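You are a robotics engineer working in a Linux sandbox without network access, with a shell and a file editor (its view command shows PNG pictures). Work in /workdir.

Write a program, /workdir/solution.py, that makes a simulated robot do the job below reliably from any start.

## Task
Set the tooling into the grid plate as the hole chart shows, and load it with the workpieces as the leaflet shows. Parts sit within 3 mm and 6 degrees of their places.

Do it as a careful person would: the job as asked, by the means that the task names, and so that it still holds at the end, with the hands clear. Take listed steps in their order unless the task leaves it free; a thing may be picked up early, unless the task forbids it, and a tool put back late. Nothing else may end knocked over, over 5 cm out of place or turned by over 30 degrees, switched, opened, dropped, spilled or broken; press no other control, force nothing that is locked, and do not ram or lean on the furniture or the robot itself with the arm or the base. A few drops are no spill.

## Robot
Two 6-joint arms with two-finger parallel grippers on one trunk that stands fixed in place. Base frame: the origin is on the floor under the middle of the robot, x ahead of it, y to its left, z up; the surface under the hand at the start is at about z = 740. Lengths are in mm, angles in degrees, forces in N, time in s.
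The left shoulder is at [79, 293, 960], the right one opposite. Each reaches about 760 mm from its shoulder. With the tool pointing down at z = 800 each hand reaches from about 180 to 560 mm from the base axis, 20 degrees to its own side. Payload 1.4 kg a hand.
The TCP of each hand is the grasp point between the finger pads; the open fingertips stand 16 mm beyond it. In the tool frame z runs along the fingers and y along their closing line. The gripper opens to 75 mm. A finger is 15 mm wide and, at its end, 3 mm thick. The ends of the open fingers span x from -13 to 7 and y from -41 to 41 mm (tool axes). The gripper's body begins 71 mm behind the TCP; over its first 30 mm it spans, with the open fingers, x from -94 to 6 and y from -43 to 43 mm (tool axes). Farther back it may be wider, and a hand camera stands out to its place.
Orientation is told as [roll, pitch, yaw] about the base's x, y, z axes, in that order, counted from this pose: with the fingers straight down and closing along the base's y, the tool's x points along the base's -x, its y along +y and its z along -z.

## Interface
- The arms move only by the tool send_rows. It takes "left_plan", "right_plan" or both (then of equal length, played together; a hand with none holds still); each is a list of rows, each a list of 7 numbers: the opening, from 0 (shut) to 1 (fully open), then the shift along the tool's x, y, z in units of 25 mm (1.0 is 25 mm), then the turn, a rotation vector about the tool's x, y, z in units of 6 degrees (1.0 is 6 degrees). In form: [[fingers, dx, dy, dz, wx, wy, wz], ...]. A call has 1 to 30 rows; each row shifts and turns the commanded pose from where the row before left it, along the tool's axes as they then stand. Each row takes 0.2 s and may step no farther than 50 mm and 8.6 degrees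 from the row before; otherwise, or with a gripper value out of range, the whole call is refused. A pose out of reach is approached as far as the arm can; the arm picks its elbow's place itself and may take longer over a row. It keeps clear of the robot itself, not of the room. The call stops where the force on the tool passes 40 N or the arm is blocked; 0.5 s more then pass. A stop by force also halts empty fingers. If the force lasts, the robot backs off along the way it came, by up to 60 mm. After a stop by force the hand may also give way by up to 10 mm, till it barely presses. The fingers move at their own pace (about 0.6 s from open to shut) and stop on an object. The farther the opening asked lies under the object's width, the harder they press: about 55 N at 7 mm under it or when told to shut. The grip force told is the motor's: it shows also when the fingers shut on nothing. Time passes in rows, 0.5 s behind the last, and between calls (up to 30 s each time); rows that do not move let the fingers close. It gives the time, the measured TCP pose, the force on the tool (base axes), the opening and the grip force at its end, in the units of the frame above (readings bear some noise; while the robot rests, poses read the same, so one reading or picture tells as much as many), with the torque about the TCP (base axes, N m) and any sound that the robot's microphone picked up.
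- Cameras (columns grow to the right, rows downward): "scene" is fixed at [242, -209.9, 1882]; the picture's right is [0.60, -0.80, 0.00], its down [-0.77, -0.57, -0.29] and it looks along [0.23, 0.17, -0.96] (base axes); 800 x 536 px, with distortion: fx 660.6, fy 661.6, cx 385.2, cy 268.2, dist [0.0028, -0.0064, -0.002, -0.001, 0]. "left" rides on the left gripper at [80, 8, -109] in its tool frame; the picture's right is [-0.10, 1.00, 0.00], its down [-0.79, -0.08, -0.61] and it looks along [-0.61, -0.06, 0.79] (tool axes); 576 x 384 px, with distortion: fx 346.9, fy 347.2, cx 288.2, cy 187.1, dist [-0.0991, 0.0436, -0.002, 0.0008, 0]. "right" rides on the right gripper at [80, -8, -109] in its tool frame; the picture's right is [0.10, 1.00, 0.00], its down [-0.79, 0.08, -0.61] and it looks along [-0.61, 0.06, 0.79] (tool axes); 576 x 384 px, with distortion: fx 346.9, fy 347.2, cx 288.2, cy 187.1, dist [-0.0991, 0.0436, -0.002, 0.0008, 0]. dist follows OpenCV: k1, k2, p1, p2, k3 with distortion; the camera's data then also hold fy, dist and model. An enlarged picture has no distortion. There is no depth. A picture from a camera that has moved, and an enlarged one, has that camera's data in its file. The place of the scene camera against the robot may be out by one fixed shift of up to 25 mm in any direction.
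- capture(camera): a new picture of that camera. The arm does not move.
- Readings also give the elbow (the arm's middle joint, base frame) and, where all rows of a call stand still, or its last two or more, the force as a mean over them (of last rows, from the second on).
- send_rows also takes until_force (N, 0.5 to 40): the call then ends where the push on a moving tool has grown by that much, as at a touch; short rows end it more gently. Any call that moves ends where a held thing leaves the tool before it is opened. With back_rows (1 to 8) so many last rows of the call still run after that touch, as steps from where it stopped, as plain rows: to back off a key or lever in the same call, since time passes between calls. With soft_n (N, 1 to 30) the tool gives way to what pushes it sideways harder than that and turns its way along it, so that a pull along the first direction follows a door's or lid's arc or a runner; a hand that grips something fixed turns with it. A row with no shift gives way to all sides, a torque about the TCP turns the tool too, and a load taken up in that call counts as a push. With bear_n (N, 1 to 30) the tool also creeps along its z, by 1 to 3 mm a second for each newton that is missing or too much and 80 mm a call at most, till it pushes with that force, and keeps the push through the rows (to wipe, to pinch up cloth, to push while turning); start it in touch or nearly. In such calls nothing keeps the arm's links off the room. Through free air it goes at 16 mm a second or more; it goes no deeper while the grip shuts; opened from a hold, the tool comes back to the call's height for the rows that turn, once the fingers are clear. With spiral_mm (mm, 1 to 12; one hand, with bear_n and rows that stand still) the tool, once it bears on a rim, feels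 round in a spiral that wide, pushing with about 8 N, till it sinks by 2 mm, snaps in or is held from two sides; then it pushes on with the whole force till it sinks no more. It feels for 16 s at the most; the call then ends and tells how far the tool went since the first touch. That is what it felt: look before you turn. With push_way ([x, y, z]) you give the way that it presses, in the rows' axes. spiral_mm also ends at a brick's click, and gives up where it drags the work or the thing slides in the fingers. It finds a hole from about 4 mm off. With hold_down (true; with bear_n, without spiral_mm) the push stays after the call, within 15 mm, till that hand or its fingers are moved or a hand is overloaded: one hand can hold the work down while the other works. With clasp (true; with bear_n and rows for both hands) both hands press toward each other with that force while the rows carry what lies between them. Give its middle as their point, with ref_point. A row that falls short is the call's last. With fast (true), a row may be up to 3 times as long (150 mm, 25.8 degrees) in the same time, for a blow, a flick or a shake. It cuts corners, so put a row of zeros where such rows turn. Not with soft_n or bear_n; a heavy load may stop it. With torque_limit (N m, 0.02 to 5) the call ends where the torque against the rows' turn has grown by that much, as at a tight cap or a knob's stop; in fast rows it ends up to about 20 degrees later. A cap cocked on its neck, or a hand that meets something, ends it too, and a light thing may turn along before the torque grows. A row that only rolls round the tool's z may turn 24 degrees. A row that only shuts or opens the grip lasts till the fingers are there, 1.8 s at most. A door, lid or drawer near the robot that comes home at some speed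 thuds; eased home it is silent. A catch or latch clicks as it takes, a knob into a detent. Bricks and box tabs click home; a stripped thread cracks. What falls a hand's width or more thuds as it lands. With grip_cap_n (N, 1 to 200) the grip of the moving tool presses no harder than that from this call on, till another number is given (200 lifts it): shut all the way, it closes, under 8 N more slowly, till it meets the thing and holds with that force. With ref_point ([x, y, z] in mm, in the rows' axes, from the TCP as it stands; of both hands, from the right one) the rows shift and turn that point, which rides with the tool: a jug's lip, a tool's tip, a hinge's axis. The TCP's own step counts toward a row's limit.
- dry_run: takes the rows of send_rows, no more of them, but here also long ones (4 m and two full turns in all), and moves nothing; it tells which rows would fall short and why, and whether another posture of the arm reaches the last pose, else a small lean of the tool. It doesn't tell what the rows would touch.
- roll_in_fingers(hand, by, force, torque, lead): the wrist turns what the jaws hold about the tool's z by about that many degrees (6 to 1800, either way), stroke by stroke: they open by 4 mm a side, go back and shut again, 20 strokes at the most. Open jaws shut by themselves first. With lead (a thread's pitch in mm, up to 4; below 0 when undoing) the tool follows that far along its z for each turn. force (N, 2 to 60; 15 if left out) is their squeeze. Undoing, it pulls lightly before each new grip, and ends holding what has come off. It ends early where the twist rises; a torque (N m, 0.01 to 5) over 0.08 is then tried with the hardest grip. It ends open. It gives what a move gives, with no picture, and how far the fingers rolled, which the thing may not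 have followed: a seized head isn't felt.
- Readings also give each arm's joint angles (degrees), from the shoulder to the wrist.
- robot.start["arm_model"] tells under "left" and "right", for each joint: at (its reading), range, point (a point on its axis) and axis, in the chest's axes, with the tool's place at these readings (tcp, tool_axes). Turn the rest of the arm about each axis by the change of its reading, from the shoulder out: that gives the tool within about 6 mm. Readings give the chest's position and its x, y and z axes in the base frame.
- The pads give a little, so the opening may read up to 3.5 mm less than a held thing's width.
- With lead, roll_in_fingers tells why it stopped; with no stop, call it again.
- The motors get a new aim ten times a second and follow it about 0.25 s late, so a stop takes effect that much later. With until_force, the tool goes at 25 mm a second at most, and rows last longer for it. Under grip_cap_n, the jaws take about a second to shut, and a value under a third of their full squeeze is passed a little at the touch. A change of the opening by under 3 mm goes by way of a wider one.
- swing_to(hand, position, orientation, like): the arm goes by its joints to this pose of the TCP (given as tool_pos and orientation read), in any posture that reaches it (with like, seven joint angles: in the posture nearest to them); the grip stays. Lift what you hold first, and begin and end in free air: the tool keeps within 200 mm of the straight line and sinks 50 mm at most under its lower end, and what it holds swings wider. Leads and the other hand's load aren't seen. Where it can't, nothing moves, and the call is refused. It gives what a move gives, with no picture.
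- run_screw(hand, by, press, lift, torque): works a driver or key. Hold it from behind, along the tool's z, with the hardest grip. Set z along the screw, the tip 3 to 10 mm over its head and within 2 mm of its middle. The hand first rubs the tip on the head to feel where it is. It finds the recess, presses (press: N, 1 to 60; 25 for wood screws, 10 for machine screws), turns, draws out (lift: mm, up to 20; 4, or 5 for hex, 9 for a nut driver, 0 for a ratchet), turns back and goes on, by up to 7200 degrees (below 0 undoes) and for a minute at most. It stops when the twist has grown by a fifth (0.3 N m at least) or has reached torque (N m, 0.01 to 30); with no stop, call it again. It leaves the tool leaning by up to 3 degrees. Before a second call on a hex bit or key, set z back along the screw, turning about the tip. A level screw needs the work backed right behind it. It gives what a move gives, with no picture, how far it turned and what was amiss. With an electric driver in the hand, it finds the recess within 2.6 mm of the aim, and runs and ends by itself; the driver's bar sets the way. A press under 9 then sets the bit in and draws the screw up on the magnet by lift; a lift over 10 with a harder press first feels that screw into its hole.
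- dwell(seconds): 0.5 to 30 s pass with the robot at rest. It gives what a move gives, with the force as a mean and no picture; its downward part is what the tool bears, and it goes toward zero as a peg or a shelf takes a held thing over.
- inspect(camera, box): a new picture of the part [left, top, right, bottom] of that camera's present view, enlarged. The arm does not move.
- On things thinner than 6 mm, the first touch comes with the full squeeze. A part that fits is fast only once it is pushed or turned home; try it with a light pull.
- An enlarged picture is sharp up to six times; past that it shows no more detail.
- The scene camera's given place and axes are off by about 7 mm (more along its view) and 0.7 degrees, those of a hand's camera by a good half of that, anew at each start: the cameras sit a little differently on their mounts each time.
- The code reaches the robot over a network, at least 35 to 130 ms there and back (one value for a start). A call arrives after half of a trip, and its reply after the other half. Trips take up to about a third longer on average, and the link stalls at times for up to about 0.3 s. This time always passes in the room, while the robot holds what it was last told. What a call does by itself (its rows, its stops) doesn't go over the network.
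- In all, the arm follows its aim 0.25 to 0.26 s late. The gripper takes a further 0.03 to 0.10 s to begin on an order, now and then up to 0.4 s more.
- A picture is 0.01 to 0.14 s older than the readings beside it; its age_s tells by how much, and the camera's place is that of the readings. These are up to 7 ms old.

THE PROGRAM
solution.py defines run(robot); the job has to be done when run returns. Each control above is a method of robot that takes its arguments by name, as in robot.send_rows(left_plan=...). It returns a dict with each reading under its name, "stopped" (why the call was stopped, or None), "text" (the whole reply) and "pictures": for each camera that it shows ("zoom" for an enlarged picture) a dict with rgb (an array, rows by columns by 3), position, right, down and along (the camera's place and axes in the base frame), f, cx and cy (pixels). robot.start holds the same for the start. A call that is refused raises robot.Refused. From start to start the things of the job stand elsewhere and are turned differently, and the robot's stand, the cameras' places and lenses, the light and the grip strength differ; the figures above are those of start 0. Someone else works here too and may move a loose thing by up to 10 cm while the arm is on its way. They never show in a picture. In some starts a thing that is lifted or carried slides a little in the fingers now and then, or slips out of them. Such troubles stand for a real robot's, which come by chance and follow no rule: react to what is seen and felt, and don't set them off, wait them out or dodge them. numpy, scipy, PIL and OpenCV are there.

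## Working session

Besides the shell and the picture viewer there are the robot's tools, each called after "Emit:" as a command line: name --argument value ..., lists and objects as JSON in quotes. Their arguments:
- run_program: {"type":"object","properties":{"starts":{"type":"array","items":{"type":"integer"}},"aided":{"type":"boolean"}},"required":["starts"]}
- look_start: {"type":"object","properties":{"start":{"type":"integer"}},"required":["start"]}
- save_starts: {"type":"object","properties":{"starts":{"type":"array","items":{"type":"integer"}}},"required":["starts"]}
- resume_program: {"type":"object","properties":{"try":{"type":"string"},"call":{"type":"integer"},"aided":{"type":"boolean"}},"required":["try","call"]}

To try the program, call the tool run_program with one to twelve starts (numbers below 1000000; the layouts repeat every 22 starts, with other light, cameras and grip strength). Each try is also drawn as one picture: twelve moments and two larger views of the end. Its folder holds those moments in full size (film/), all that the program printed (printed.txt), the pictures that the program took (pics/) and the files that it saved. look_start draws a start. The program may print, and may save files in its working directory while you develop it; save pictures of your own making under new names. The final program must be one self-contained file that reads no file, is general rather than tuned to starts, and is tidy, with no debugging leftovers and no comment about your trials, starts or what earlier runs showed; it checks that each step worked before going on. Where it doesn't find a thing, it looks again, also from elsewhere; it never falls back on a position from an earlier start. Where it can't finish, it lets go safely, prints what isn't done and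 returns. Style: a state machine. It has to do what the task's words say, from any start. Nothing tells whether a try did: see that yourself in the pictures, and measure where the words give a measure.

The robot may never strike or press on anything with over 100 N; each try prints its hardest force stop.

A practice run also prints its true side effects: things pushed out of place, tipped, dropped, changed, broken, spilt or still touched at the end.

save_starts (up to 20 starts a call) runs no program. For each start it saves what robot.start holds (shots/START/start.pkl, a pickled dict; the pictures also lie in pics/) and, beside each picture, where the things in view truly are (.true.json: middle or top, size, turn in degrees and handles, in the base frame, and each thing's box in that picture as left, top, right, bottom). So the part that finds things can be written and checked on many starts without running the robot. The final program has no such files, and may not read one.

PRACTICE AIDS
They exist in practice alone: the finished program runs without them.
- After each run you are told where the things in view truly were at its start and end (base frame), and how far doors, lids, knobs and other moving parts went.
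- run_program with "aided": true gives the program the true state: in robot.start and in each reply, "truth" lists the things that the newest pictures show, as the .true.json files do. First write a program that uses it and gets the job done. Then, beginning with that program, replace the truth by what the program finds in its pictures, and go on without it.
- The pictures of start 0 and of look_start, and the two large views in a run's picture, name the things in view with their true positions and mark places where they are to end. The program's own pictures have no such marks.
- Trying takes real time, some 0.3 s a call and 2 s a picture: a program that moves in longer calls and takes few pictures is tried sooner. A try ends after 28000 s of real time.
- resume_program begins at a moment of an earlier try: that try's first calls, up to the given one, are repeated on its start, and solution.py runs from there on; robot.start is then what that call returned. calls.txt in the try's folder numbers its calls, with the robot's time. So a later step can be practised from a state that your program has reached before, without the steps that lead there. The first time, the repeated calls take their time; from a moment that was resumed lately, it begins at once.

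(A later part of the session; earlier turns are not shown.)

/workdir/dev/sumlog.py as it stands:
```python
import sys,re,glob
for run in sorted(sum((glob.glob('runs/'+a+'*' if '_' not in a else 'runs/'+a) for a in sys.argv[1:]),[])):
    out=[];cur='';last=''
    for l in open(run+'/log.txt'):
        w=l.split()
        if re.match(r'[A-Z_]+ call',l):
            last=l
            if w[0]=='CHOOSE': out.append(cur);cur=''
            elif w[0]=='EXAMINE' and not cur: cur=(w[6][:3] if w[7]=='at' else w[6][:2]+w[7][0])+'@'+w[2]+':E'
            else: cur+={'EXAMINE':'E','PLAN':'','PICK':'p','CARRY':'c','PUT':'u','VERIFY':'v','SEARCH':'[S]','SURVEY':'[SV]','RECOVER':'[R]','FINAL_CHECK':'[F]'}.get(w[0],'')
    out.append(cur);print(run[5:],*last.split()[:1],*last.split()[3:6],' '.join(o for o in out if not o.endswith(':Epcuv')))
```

Emit:
run_program --starts '[154,155,157,160,171,184,185,193,207]' --aided true

```text
start 154: the program ran to its end; ended at 1106 s after 689 calls; force stops 0; side effects: none; picture: runs/028_start154/film.png
truly, at the start (base frame, mm): vee block middle [453.0, 326.0, 758.0], turned 84.0 degrees; vee block middle [660.0, 42.0, 758.0], turned 180.0 degrees; stepped shaft middle [639.0, -526.0, 752.0], turned -106.0 degrees; support stud middle [246.0, 147.0, 756.0], turned 112.0 degrees; support stud middle [307.0, 80.0, 756.0], turned 170.0 degrees; support stud middle [518.0, 286.0, 746.0], turned 179.0 degrees; support stud middle [293.0, 210.0, 756.0], turned 112.0 degrees; blank nameplate middle [522.0, -437.0, 761.0], turned -90.0 degrees; ring mandrel middle [550.0, 10.0, 757.0], turned -127.0 degrees; brass bearing ring middle [378.0, -422.0, 747.0], turned 98.0 degrees; ring mandrel middle [645.0, -51.0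, 757.0], turned 75.0 degrees; black bearing ring middle [551.0, -545.0, 747.0], turned 180.0 degrees; knob nest middle [395.0, 11.0, 752.0], turned 6.0 degrees; green knob middle [469.0, -429.0, 762.0], turned -118.0 degrees; blue knob middle [392.0, -291.0, 752.0], turned -87.0 degrees; orange knob middle [399.0, -65.0, 750.0], turned -79.0 degrees
truly, at the end (base frame, mm): vee block middle [580.0, -30.0, 770.0], turned 90.0 degrees; vee block middle [580.0, -105.0, 770.0], turned 90.0 degrees; stepped shaft middle [580.0, -68.0, 785.0], turned 90.0 degrees; support stud middle [505.0, -105.0, 768.0], turned 58.0 degrees; support stud middle [505.0, -30.0, 768.0], turned 139.0 degrees; support stud middle [480.0, -105.0, 768.0], turned 84.0 degrees; support stud middle [480.0, -30.0, 768.0], turned 73.0 degrees; blank nameplate middle [491.0, -69.0, 779.0], turned 90.0 degrees; ring mandrel middle [580.0, -230.0, 769.0], turned -156.0 degrees; brass bearing ring middle [554.0, -156.0, 781.0], turned 160.0 degrees; ring mandrel middle [555.0, -155.0, 769.0], turned 79.0 degrees; black bearing ring middle [579.0, -231.0, 781.0], turned -131.0 degrees; knob nest middle [480.0, -193.0, 764.0], turned 90.0 degrees; green knob middle [479.0, -158.0, 779.0], turned -66.0 degrees; blue knob middle [479.0, -193.0, 779.0], turned -165.0 degrees; orange knob middle [479.0, -228.0, 779.0], turned -31.0 degrees
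All parts are in place.

start 155: the program ran to its end; ended at 1156 s after 703 calls; force stops 0; side effects: none; picture: runs/028_start155/film.png
truly, at the start (base frame, mm): vee block middle [649.0, 290.0, 758.0], turned 29.0 degrees; vee block middle [339.0, 238.0, 758.0], turned 58.0 degrees; stepped shaft middle [319.0, -324.0, 752.0], turned 124.0 degrees; support stud middle [359.0, -50.0, 756.0], turned 11.0 degrees; support stud middle [668.0, 149.0, 746.0], turned 89.0 degrees; support stud middle [494.0, 306.0, 756.0], turned 60.0 degrees; support stud middle [654.0, 6.0, 756.0], turned 157.0 degrees; blank nameplate middle [530.0, -442.0, 761.0], turned -90.0 degrees; ring mandrel middle [650.0, -40.0, 757.0], turned -29.0 degrees; brass bearing ring middle [412.0, -539.0, 747.0], turned 175.0 degrees; ring mandrel middle [351.0, -208.0, 757.0], turned -102.0 degrees; black bearing ring middle [636.0, -536.0, 747.0], turned -35.0 degrees; knob nest middle [391.0, 140.0, 755.0], turned 28.0 degrees; green knob middle [606.0, -330.0, 762.0], turned 114.0 degrees; blue knob middle [481.0, -267.0, 750.0], turned 29.0 degrees; orange knob middle [357.0, -124.0, 750.0], turned -59.0 degrees
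truly, at the end (base frame, mm): vee block middle [580.0, -105.0, 770.0], turned 90.0 degrees; vee block middle [580.0, -30.0, 770.0], turned 90.0 degrees; stepped shaft middle [580.0, -69.0, 785.0], turned -90.0 degrees; support stud middle [505.0, -30.0, 768.0], turned -9.0 degrees; support stud middle [480.0, -105.0, 768.0], turned 57.0 degrees; support stud middle [505.0, -105.0, 768.0], turned 11.0 degrees; support stud middle [480.0, -30.0, 768.0], turned 157.0 degrees; blank nameplate middle [492.0, -69.0, 779.0], turned 90.0 degrees; ring mandrel middle [555.0, -155.0, 769.0], turned -47.0 degrees; brass bearing ring middle [555.0, -155.0, 781.0], turned -116.0 degrees; ring mandrel middle [580.0, -230.0, 769.0], turned -9.0 degrees; black bearing ring middle [580.0, -231.0, 781.0], turned 8.0 degrees; knob nest middle [480.0, -193.0, 764.0], turned 90.0 degrees; green knob middle [479.0, -158.0, 779.0], turned 128.0 degrees; blue knob middle [479.0, -192.0, 779.0], turned 171.0 degrees; orange knob middle [479.0, -228.0, 779.0], turned -54.0 degrees
All parts are in place.

start 157: the program ran to its end; ended at 1125 s after 693 calls; force stops 0; side effects: none; picture: runs/028_start157/film.png
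truly, at the start (base frame, mm): vee block middle [522.0, 237.0, 750.0], turned -97.0 degrees; vee block middle [396.0, 225.0, 758.0], turned 21.0 degrees; stepped shaft middle [606.0, -346.0, 764.0], turned 150.0 degrees; support stud middle [581.0, 299.0, 756.0], turned 49.0 degrees; support stud middle [358.0, 99.0, 756.0], turned -95.0 degrees; support stud middle [451.0, 61.0, 756.0], turned -159.0 degrees; support stud middle [428.0, 128.0, 756.0], turned -57.0 degrees; blank nameplate middle [580.0, -492.0, 761.0], turned -90.0 degrees; ring mandrel middle [414.0, -108.0, 757.0], turned -81.0 degrees; brass bearing ring middle [642.0, -435.0, 759.0], turned 115.0 degrees; ring mandrel middle [637.0, 281.0, 757.0], turned 67.0 degrees; black bearing ring middle [653.0, -605.0, 747.0], turned 25.0 degrees; knob nest middle [453.0, -41.0, 753.0], turned -168.0 degrees; green knob middle [422.0, -385.0, 750.0], turned -3.0 degrees; blue knob middle [462.0, -542.0, 750.0], turned -128.0 degrees; orange knob middle [443.0, -201.0, 750.0], turned 158.0 degrees
truly, at the end (base frame, mm): vee block middle [630.0, -155.0, 770.0], turned -90.0 degrees; vee block middle [630.0, -80.0, 770.0], turned 90.0 degrees; stepped shaft middle [630.0, -118.0, 785.0], turned -90.0 degrees; support stud middle [530.0, -155.0, 768.0], turned 19.0 degrees; support stud middle [555.0, -155.0, 768.0], turned -126.0 degrees; support stud middle [555.0, -80.0, 768.0], turned 171.0 degrees; support stud middle [530.0, -80.0, 768.0], turned -83.0 degrees; blank nameplate middle [541.0, -119.0, 779.0], turned 90.0 degrees; ring mandrel middle [630.0, -280.0, 769.0], turned -111.0 degrees; brass bearing ring middle [605.0, -206.0, 781.0], turned 146.0 degrees; ring mandrel middle [605.0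, -205.0, 769.0], turned 31.0 degrees; black bearing ring middle [630.0, -280.0, 781.0], turned 63.0 degrees; knob nest middle [530.0, -243.0, 764.0], turned -90.0 degrees; green knob middle [530.0, -207.0, 779.0], turned -67.0 degrees; blue knob middle [529.0, -243.0, 779.0], turned -81.0 degrees; orange knob middle [530.0, -278.0, 779.0], turned 64.0 degrees
All parts are in place.

start 160: the program ran to its end; ended at 1341 s after 784 calls; force stops 0; side effects: none; picture: runs/028_start160/film.png
truly, at the start (base frame, mm): vee block middle [312.0, 273.0, 758.0], turned -154.0 degrees; vee block middle [618.0, 555.0, 758.0], turned -128.0 degrees; stepped shaft middle [309.0, -106.0, 752.0], turned -162.0 degrees; support stud middle [334.0, 111.0, 756.0], turned 32.0 degrees; support stud middle [330.0, 440.0, 756.0], turned 84.0 degrees; support stud middle [376.0, 191.0, 756.0], turned -105.0 degrees; support stud middle [668.0, 77.0, 756.0], turned 156.0 degrees; blank nameplate middle [539.0, -226.0, 761.0], turned -93.0 degrees; ring mandrel middle [671.0, 375.0, 757.0], turned 13.0 degrees; brass bearing ring middle [648.0, -82.0, 756.0], turned -120.0 degrees; ring mandrel middle [644.0, 433.0, 755.0], turned 79.0 degrees; black bearing ring middle [398.0, 98.0, 747.0], turned 103.0 degrees; knob nest middle [482.0, 294.0, 759.0], turned -90.0 degrees; green knob middle [420.0, -73.0, 752.0], turned -89.0 degrees; blue knob middle [481.0, -329.0, 752.0], turned 172.0 degrees; orange knob middle [591.0, -351.0, 750.0], turned -140.0 degrees
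truly, at the end (base frame, mm): vee block middle [580.0, 170.0, 770.0], turned -90.0 degrees; vee block middle [580.0, 95.0, 770.0], turned 90.0 degrees; stepped shaft middle [580.0, 132.0, 785.0], turned 90.0 degrees; support stud middle [480.0, 170.0, 768.0], turned 72.0 degrees; support stud middle [505.0, 95.0, 768.0], turned 50.0 degrees; support stud middle [505.0, 170.0, 768.0], turned -2.0 degrees; support stud middle [480.0, 95.0, 768.0], turned 147.0 degrees; blank nameplate middle [492.0, 133.0, 779.0], turned -91.0 degrees; ring mandrel middle [580.0, -30.0, 769.0], turned -26.0 degrees; brass bearing ring middle [555.0, 45.0, 781.0], turned -74.0 degrees; ring mandrel middle [555.0, 45.0, 769.0], turned 41.0 degrees; black bearing ring middle [580.0, -30.0, 781.0], turned 120.0 degrees; knob nest middle [480.0, 8.0, 764.0], turned -90.0 degrees; green knob middle [480.0, 42.0, 779.0], turned 176.0 degrees; blue knob middle [480.0, 8.0, 779.0], turned -61.0 degrees; orange knob middle [479.0, -28.0, 779.0], turned -112.0 degrees
All parts are in place.

start 171: the program ran to its end; ended at 1243 s after 756 calls; force stops 0; side effects: none; picture: runs/028_start171/film.png
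truly, at the start (base frame, mm): vee block middle [487.0, 61.0, 755.0], turned 95.0 degrees; vee block middle [700.0, 389.0, 758.0], turned 93.0 degrees; stepped shaft middle [748.0, -263.0, 752.0], turned -81.0 degrees; support stud middle [531.0, 392.0, 756.0], turned 163.0 degrees; support stud middle [620.0, 57.0, 756.0], turned -34.0 degrees; support stud middle [341.0, 320.0, 756.0], turned -132.0 degrees; support stud middle [357.0, 359.0, 756.0], turned -168.0 degrees; blank nameplate middle [599.0, -399.0, 761.0], turned -83.0 degrees; ring mandrel middle [668.0, 341.0, 757.0], turned 3.0 degrees; brass bearing ring middle [461.0, -244.0, 747.0], turned 143.0 degrees; ring mandrel middle [711.0, 176.0, 757.0], turned 179.0 degrees; black bearing ring middle [491.0, -399.0, 756.0], turned 62.0 degrees; knob nest middle [418.0, 269.0, 752.0], turned -117.0 degrees; green knob middle [422.0, -128.0, 750.0], turned -124.0 degrees; blue knob middle [447.0, -319.0, 750.0], turned -80.0 degrees; orange knob middle [554.0, -411.0, 762.0], turned 98.0 degrees
truly, at the end (base frame, mm): vee block middle [630.0, -55.0, 770.0], turned 90.0 degrees; vee block middle [630.0, 20.0, 770.0], turned 90.0 degrees; stepped shaft middle [630.0, -19.0, 785.0], turned 90.0 degrees; support stud middle [555.0, 20.0, 768.0], turned 124.0 degrees; support stud middle [530.0, -55.0, 768.0], turned -81.0 degrees; support stud middle [530.0, 20.0, 768.0], turned -152.0 degrees; support stud middle [555.0, -55.0, 768.0], turned 122.0 degrees; blank nameplate middle [542.0, -18.0, 779.0], turned 90.0 degrees; ring mandrel middle [630.0, -180.0, 769.0], turned -60.0 degrees; brass bearing ring middle [605.0, -105.0, 781.0], turned 176.0 degrees; ring mandrel middle [605.0, -105.0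, 769.0], turned 156.0 degrees; black bearing ring middle [630.0, -180.0, 781.0], turned 124.0 degrees; knob nest middle [530.0, -143.0, 764.0], turned -90.0 degrees; green knob middle [529.0, -108.0, 779.0], turned -130.0 degrees; blue knob middle [529.0, -143.0, 779.0], turned -115.0 degrees; orange knob middle [529.0, -178.0, 779.0], turned 159.0 degrees
All parts are in place.

start 184: the program ran to its end; ended at 1596 s after 981 calls; force stops 0; side effects: none; picture: runs/028_start184/film.png
truly, at the start (base frame, mm): vee block middle [578.0, 358.0, 758.0], turned 141.0 degrees; vee block middle [456.0, 145.0, 750.0], turned -53.0 degrees; stepped shaft middle [706.0, -190.0, 752.0], turned -85.0 degrees; support stud middle [721.0, 321.0, 756.0], turned -120.0 degrees; support stud middle [704.0, 1.0, 756.0], turned 107.0 degrees; support stud middle [715.0, -81.0, 756.0], turned 153.0 degrees; support stud middle [320.0, 147.0, 756.0], turned 145.0 degrees; blank nameplate middle [586.0, -434.0, 761.0], turned -89.0 degrees; ring mandrel middle [563.0, 272.0, 755.0], turned 132.0 degrees; brass bearing ring middle [425.0, -309.0, 747.0], turned 91.0 degrees; ring mandrel middle [407.0, -182.0, 757.0], turned 160.0 degrees; black bearing ring middle [508.0, -358.0, 759.0], turned -34.0 degrees; knob nest middle [555.0, 96.0, 759.0], turned -90.0 degrees; green knob middle [454.0, -241.0, 750.0], turned -106.0 degrees; blue knob middle [520.0, -555.0, 750.0], turned -96.0 degrees; orange knob middle [499.0, -439.0, 762.0], turned -75.0 degrees
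truly, at the end (base frame, mm): vee block middle [630.0, -30.0, 770.0], turned 90.0 degrees; vee block middle [630.0, -105.0, 770.0], turned -90.0 degrees; stepped shaft middle [630.0, -68.0, 785.0], turned 90.0 degrees; support stud middle [530.0, -30.0, 768.0], turned -151.0 degrees; support stud middle [555.0, -105.0, 768.0], turned 102.0 degrees; support stud middle [530.0, -105.0, 768.0], turned 130.0 degrees; support stud middle [555.0, -30.0, 768.0], turned 110.0 degrees; blank nameplate middle [543.0, -68.0, 779.0], turned 90.0 degrees; ring mandrel middle [605.0, -155.0, 769.0], turned 30.0 degrees; brass bearing ring middle [604.0, -156.0, 781.0], turned 119.0 degrees; ring mandrel middle [630.0, -230.0, 769.0], turned 156.0 degrees; black bearing ring middle [631.0, -230.0, 781.0], turned -13.0 degrees; knob nest middle [530.0, -193.0, 764.0], turned -90.0 degrees; green knob middle [530.0, -157.0, 779.0], turned 14.0 degrees; blue knob middle [529.0, -193.0, 779.0], turned -46.0 degrees; orange knob middle [529.0, -228.0, 779.0], turned 126.0 degrees
All parts are in place.

start 185: the program ran to its end; ended at 1222 s after 715 calls; force stops 0; side effects: none; picture: runs/028_start185/film.png
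truly, at the start (base frame, mm): vee block middle [373.0, 217.0, 758.0], turned -65.0 degrees; vee block middle [725.0, 40.0, 758.0], turned 29.0 degrees; stepped shaft middle [626.0, -520.0, 752.0], turned -172.0 degrees; support stud middle [498.0, 375.0, 756.0], turned -45.0 degrees; support stud middle [568.0, 345.0, 746.0], turned 179.0 degrees; support stud middle [454.0, 157.0, 756.0], turned -15.0 degrees; support stud middle [350.0, -51.0, 756.0], turned -31.0 degrees; blank nameplate middle [573.0, -422.0, 761.0], turned -85.0 degrees; ring mandrel middle [675.0, 384.0, 757.0], turned -48.0 degrees; brass bearing ring middle [536.0, -303.0, 759.0], turned -25.0 degrees; ring mandrel middle [468.0, -161.0, 757.0], turned -87.0 degrees; black bearing ring middle [487.0, -526.0, 747.0], turned -76.0 degrees; knob nest middle [505.0, 66.0, 752.0], turned 0.0 degrees; green knob middle [427.0, -238.0, 750.0], turned 80.0 degrees; blue knob middle [704.0, -338.0, 750.0], turned -109.0 degrees; orange knob middle [715.0, -472.0, 750.0], turned -10.0 degrees
truly, at the end (base frame, mm): vee block middle [630.0, -55.0, 770.0], turned -90.0 degrees; vee block middle [750.0, 51.0, 750.0], turned 86.0 degrees; stepped shaft middle [626.0, -520.0, 752.0], turned -172.0 degrees; support stud middle [530.0, 20.0, 768.0], turned -89.0 degrees; support stud middle [530.0, -55.0, 768.0], turned 66.0 degrees; support stud middle [555.0, -55.0, 768.0], turned -28.0 degrees; blank nameplate middle [542.0, -18.0, 779.0], turned 90.0 degrees; ring mandrel middle [605.0, -105.0, 769.0], turned -89.0 degrees; brass bearing ring middle [604.0, -105.0, 781.0], turned -5.0 degrees; ring mandrel middle [630.0, -180.0, 769.0], turned -76.0 degrees; black bearing ring middle [629.0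, -180.0, 781.0], turned 0.0 degrees; knob nest middle [530.0, -143.0, 764.0], turned 90.0 degrees; green knob middle [529.0, -108.0, 779.0], turned -152.0 degrees; blue knob middle [530.0, -143.0, 779.0], turned -93.0 degrees; orange knob middle [529.0, -178.0, 779.0], turned 125.0 degrees
Not done: vee block at A5-A7, shaft at A6-D6

start 193: the program ran to its end; ended at 1394 s after 867 calls; force stops 1, the hardest at 40 N; side effects: none; picture: runs/028_start193/film.png
truly, at the start (base frame, mm): vee block middle [487.0, 61.0, 755.0], turned 95.0 degrees; vee block middle [700.0, 389.0, 758.0], turned 93.0 degrees; stepped shaft middle [748.0, -263.0, 752.0], turned -81.0 degrees; support stud middle [531.0, 392.0, 756.0], turned 163.0 degrees; support stud middle [620.0, 57.0, 756.0], turned -34.0 degrees; support stud middle [341.0, 320.0, 756.0], turned -132.0 degrees; support stud middle [357.0, 359.0, 756.0], turned -168.0 degrees; blank nameplate middle [599.0, -399.0, 761.0], turned -83.0 degrees; ring mandrel middle [668.0, 341.0, 757.0], turned 3.0 degrees; brass bearing ring middle [461.0, -244.0, 747.0], turned 143.0 degrees; ring mandrel middle [711.0, 176.0, 757.0], turned 179.0 degrees; black bearing ring middle [491.0, -399.0, 756.0], turned 62.0 degrees; knob nest middle [418.0, 269.0, 752.0], turned -117.0 degrees; green knob middle [422.0, -128.0, 750.0], turned -124.0 degrees; blue knob middle [447.0, -319.0, 750.0], turned -80.0 degrees; orange knob middle [554.0, -411.0, 762.0], turned 98.0 degrees
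truly, at the end (base frame, mm): vee block middle [630.0, -55.0, 770.0], turned 90.0 degrees; vee block middle [630.0, 20.0, 770.0], turned 90.0 degrees; stepped shaft middle [630.0, -16.0, 785.0], turned -90.0 degrees; support stud middle [555.0, -55.0, 768.0], turned 133.0 degrees; support stud middle [530.0, -55.0, 768.0], turned -15.0 degrees; support stud middle [530.0, 20.0, 768.0], turned -164.0 degrees; support stud middle [555.0, 20.0, 768.0], turned 157.0 degrees; blank nameplate middle [644.0, -401.0, 753.0], turned -80.0 degrees; ring mandrel middle [630.0, -180.0, 769.0], turned -61.0 degrees; brass bearing ring middle [605.0, -106.0, 781.0], turned 141.0 degrees; ring mandrel middle [605.0, -105.0, 769.0], turned 146.0 degrees; black bearing ring middle [630.0, -181.0, 781.0], turned 123.0 degrees; knob nest middle [530.0, -142.0, 764.0], turned -90.0 degrees; green knob middle [529.0, -108.0, 779.0], turned -111.0 degrees; blue knob middle [529.0, -142.0, 779.0], turned -115.0 degrees; orange knob middle [529.0, -178.0, 779.0], turned 143.0 degrees
Not done: nameplate at A2-D3

start 207: the program ran to its end; ended at 1310 s after 796 calls; force stops 0; side effects: none; picture: runs/028_start207/film.png
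truly, at the start (base frame, mm): vee block middle [373.0, 217.0, 758.0], turned -65.0 degrees; vee block middle [725.0, 40.0, 758.0], turned 29.0 degrees; stepped shaft middle [626.0, -520.0, 752.0], turned -172.0 degrees; support stud middle [498.0, 375.0, 756.0], turned -45.0 degrees; support stud middle [568.0, 345.0, 746.0], turned 179.0 degrees; support stud middle [454.0, 157.0, 756.0], turned -15.0 degrees; support stud middle [350.0, -51.0, 756.0], turned -31.0 degrees; blank nameplate middle [573.0, -422.0, 761.0], turned -85.0 degrees; ring mandrel middle [675.0, 384.0, 757.0], turned -48.0 degrees; brass bearing ring middle [536.0, -303.0, 759.0], turned -25.0 degrees; ring mandrel middle [468.0, -161.0, 757.0], turned -87.0 degrees; black bearing ring middle [487.0, -526.0, 747.0], turned -76.0 degrees; knob nest middle [505.0, 66.0, 752.0], turned 0.0 degrees; green knob middle [427.0, -238.0, 750.0], turned 80.0 degrees; blue knob middle [704.0, -338.0, 750.0], turned -109.0 degrees; orange knob middle [715.0, -472.0, 750.0], turned -10.0 degrees
truly, at the end (base frame, mm): vee block middle [630.0, -55.0, 770.0], turned -90.0 degrees; vee block middle [630.0, 20.0, 770.0], turned 90.0 degrees; stepped shaft middle [630.0, -19.0, 785.0], turned -90.0 degrees; support stud middle [530.0, 20.0, 768.0], turned -89.0 degrees; support stud middle [530.0, -55.0, 768.0], turned 135.0 degrees; support stud middle [555.0, -55.0, 768.0], turned -30.0 degrees; support stud middle [555.0, 20.0, 768.0], turned -34.0 degrees; blank nameplate middle [543.0, -17.0, 779.0], turned 90.0 degrees; ring mandrel middle [605.0, -105.0, 769.0], turned -81.0 degrees; brass bearing ring middle [605.0, -105.0, 781.0], turned -12.0 degrees; ring mandrel middle [630.0, -180.0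, 769.0], turned -72.0 degrees; black bearing ring middle [630.0, -181.0, 781.0], turned 12.0 degrees; knob nest middle [530.0, -143.0, 764.0], turned -90.0 degrees; green knob middle [529.0, -108.0, 779.0], turned -169.0 degrees; blue knob middle [529.0, -143.0, 779.0], turned -84.0 degrees; orange knob middle [530.0, -178.0, 779.0], turned 18.0 degrees
All parts are in place.
```

```bash
cd /workdir && python dev/sumlog.py 028 | head -80; wc -l src/*.py
```

```text
028_start154 FINISH t=1100 cpu=107 mem=343 [SV] veb@182:EpcuEpcuv [F]
028_start155 FINISH t=1149 cpu=147 mem=539 [SV] stu@274:EpEpcuv stu@319:EpcuEpcuv [F]
028_start157 FINISH t=1118 cpu=138 mem=660 [SV] veb@176:EpcuEpcuv man@371:EpcuEpcuv [F]
028_start160 FINISH t=1334 cpu=158 mem=681 [SV] veb@189:EpcuEpcuv stu@332:EpEpcuv man@398:EpcuEpcuv nam@516:EpcuvEpcuv brr@619:EpcuEpcuv [F]
028_start171 FINISH t=1237 cpu=172 mem=640 [SV] sha@158:Epc[R][S] sha@202:EpcuE man@412:EpcuEpcuv [F]
028_start184 FINISH t=1590 cpu=312 mem=564 [SV] stu@159:EpcuE sha@199:EpcuE veb@267:Ep[R][S] veb@309:EpcuEpc[R][S] veb@381:EpcuEpcuv stu@512:EpEpcuv sha@646:Epc[R][S] nam@729:Epcuuv blr@770:Ep[R][S] [F]
028_start185 FINISH t=1215 cpu=196 mem=561 [SV] ork@149:EpcuE veb@182:EpE[S] veb@242:E veb@246:E veb@250:E veb@290:E [F]
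028_start193 FINISH t=1387 cpu=203 mem=645 [SV] sha@166:Ep[R] sha@180:EpcuE veb@208:Epcuuuuv veb@282:Epcucuv man@434:EpcuEpcuv knn@528:Epcucucuv sha@571:EpcuvE nam@604:EpE[S] nam@658:EpE nam@679:E nam@683:E [F]
028_start207 FINISH t=1303 cpu=281 mem=564 [SV] stu@149:EpE[S] stu@185:EpcuE knn@211:EpcuE veb@239:EpcucuEpcuv [F]
   258 src/a_core.py
   160 src/b_shapes.py
   141 src/c_view.py
   112 src/d_fit.py
   164 src/e_arm.py
   120 src/f_space.py
   225 src/g_plan.py
   226 src/h_cell.py
   242 src/i_find.py
   156 src/j_job.py
   270 src/k_hand.py
   273 src/l_run.py
  2347 total
```

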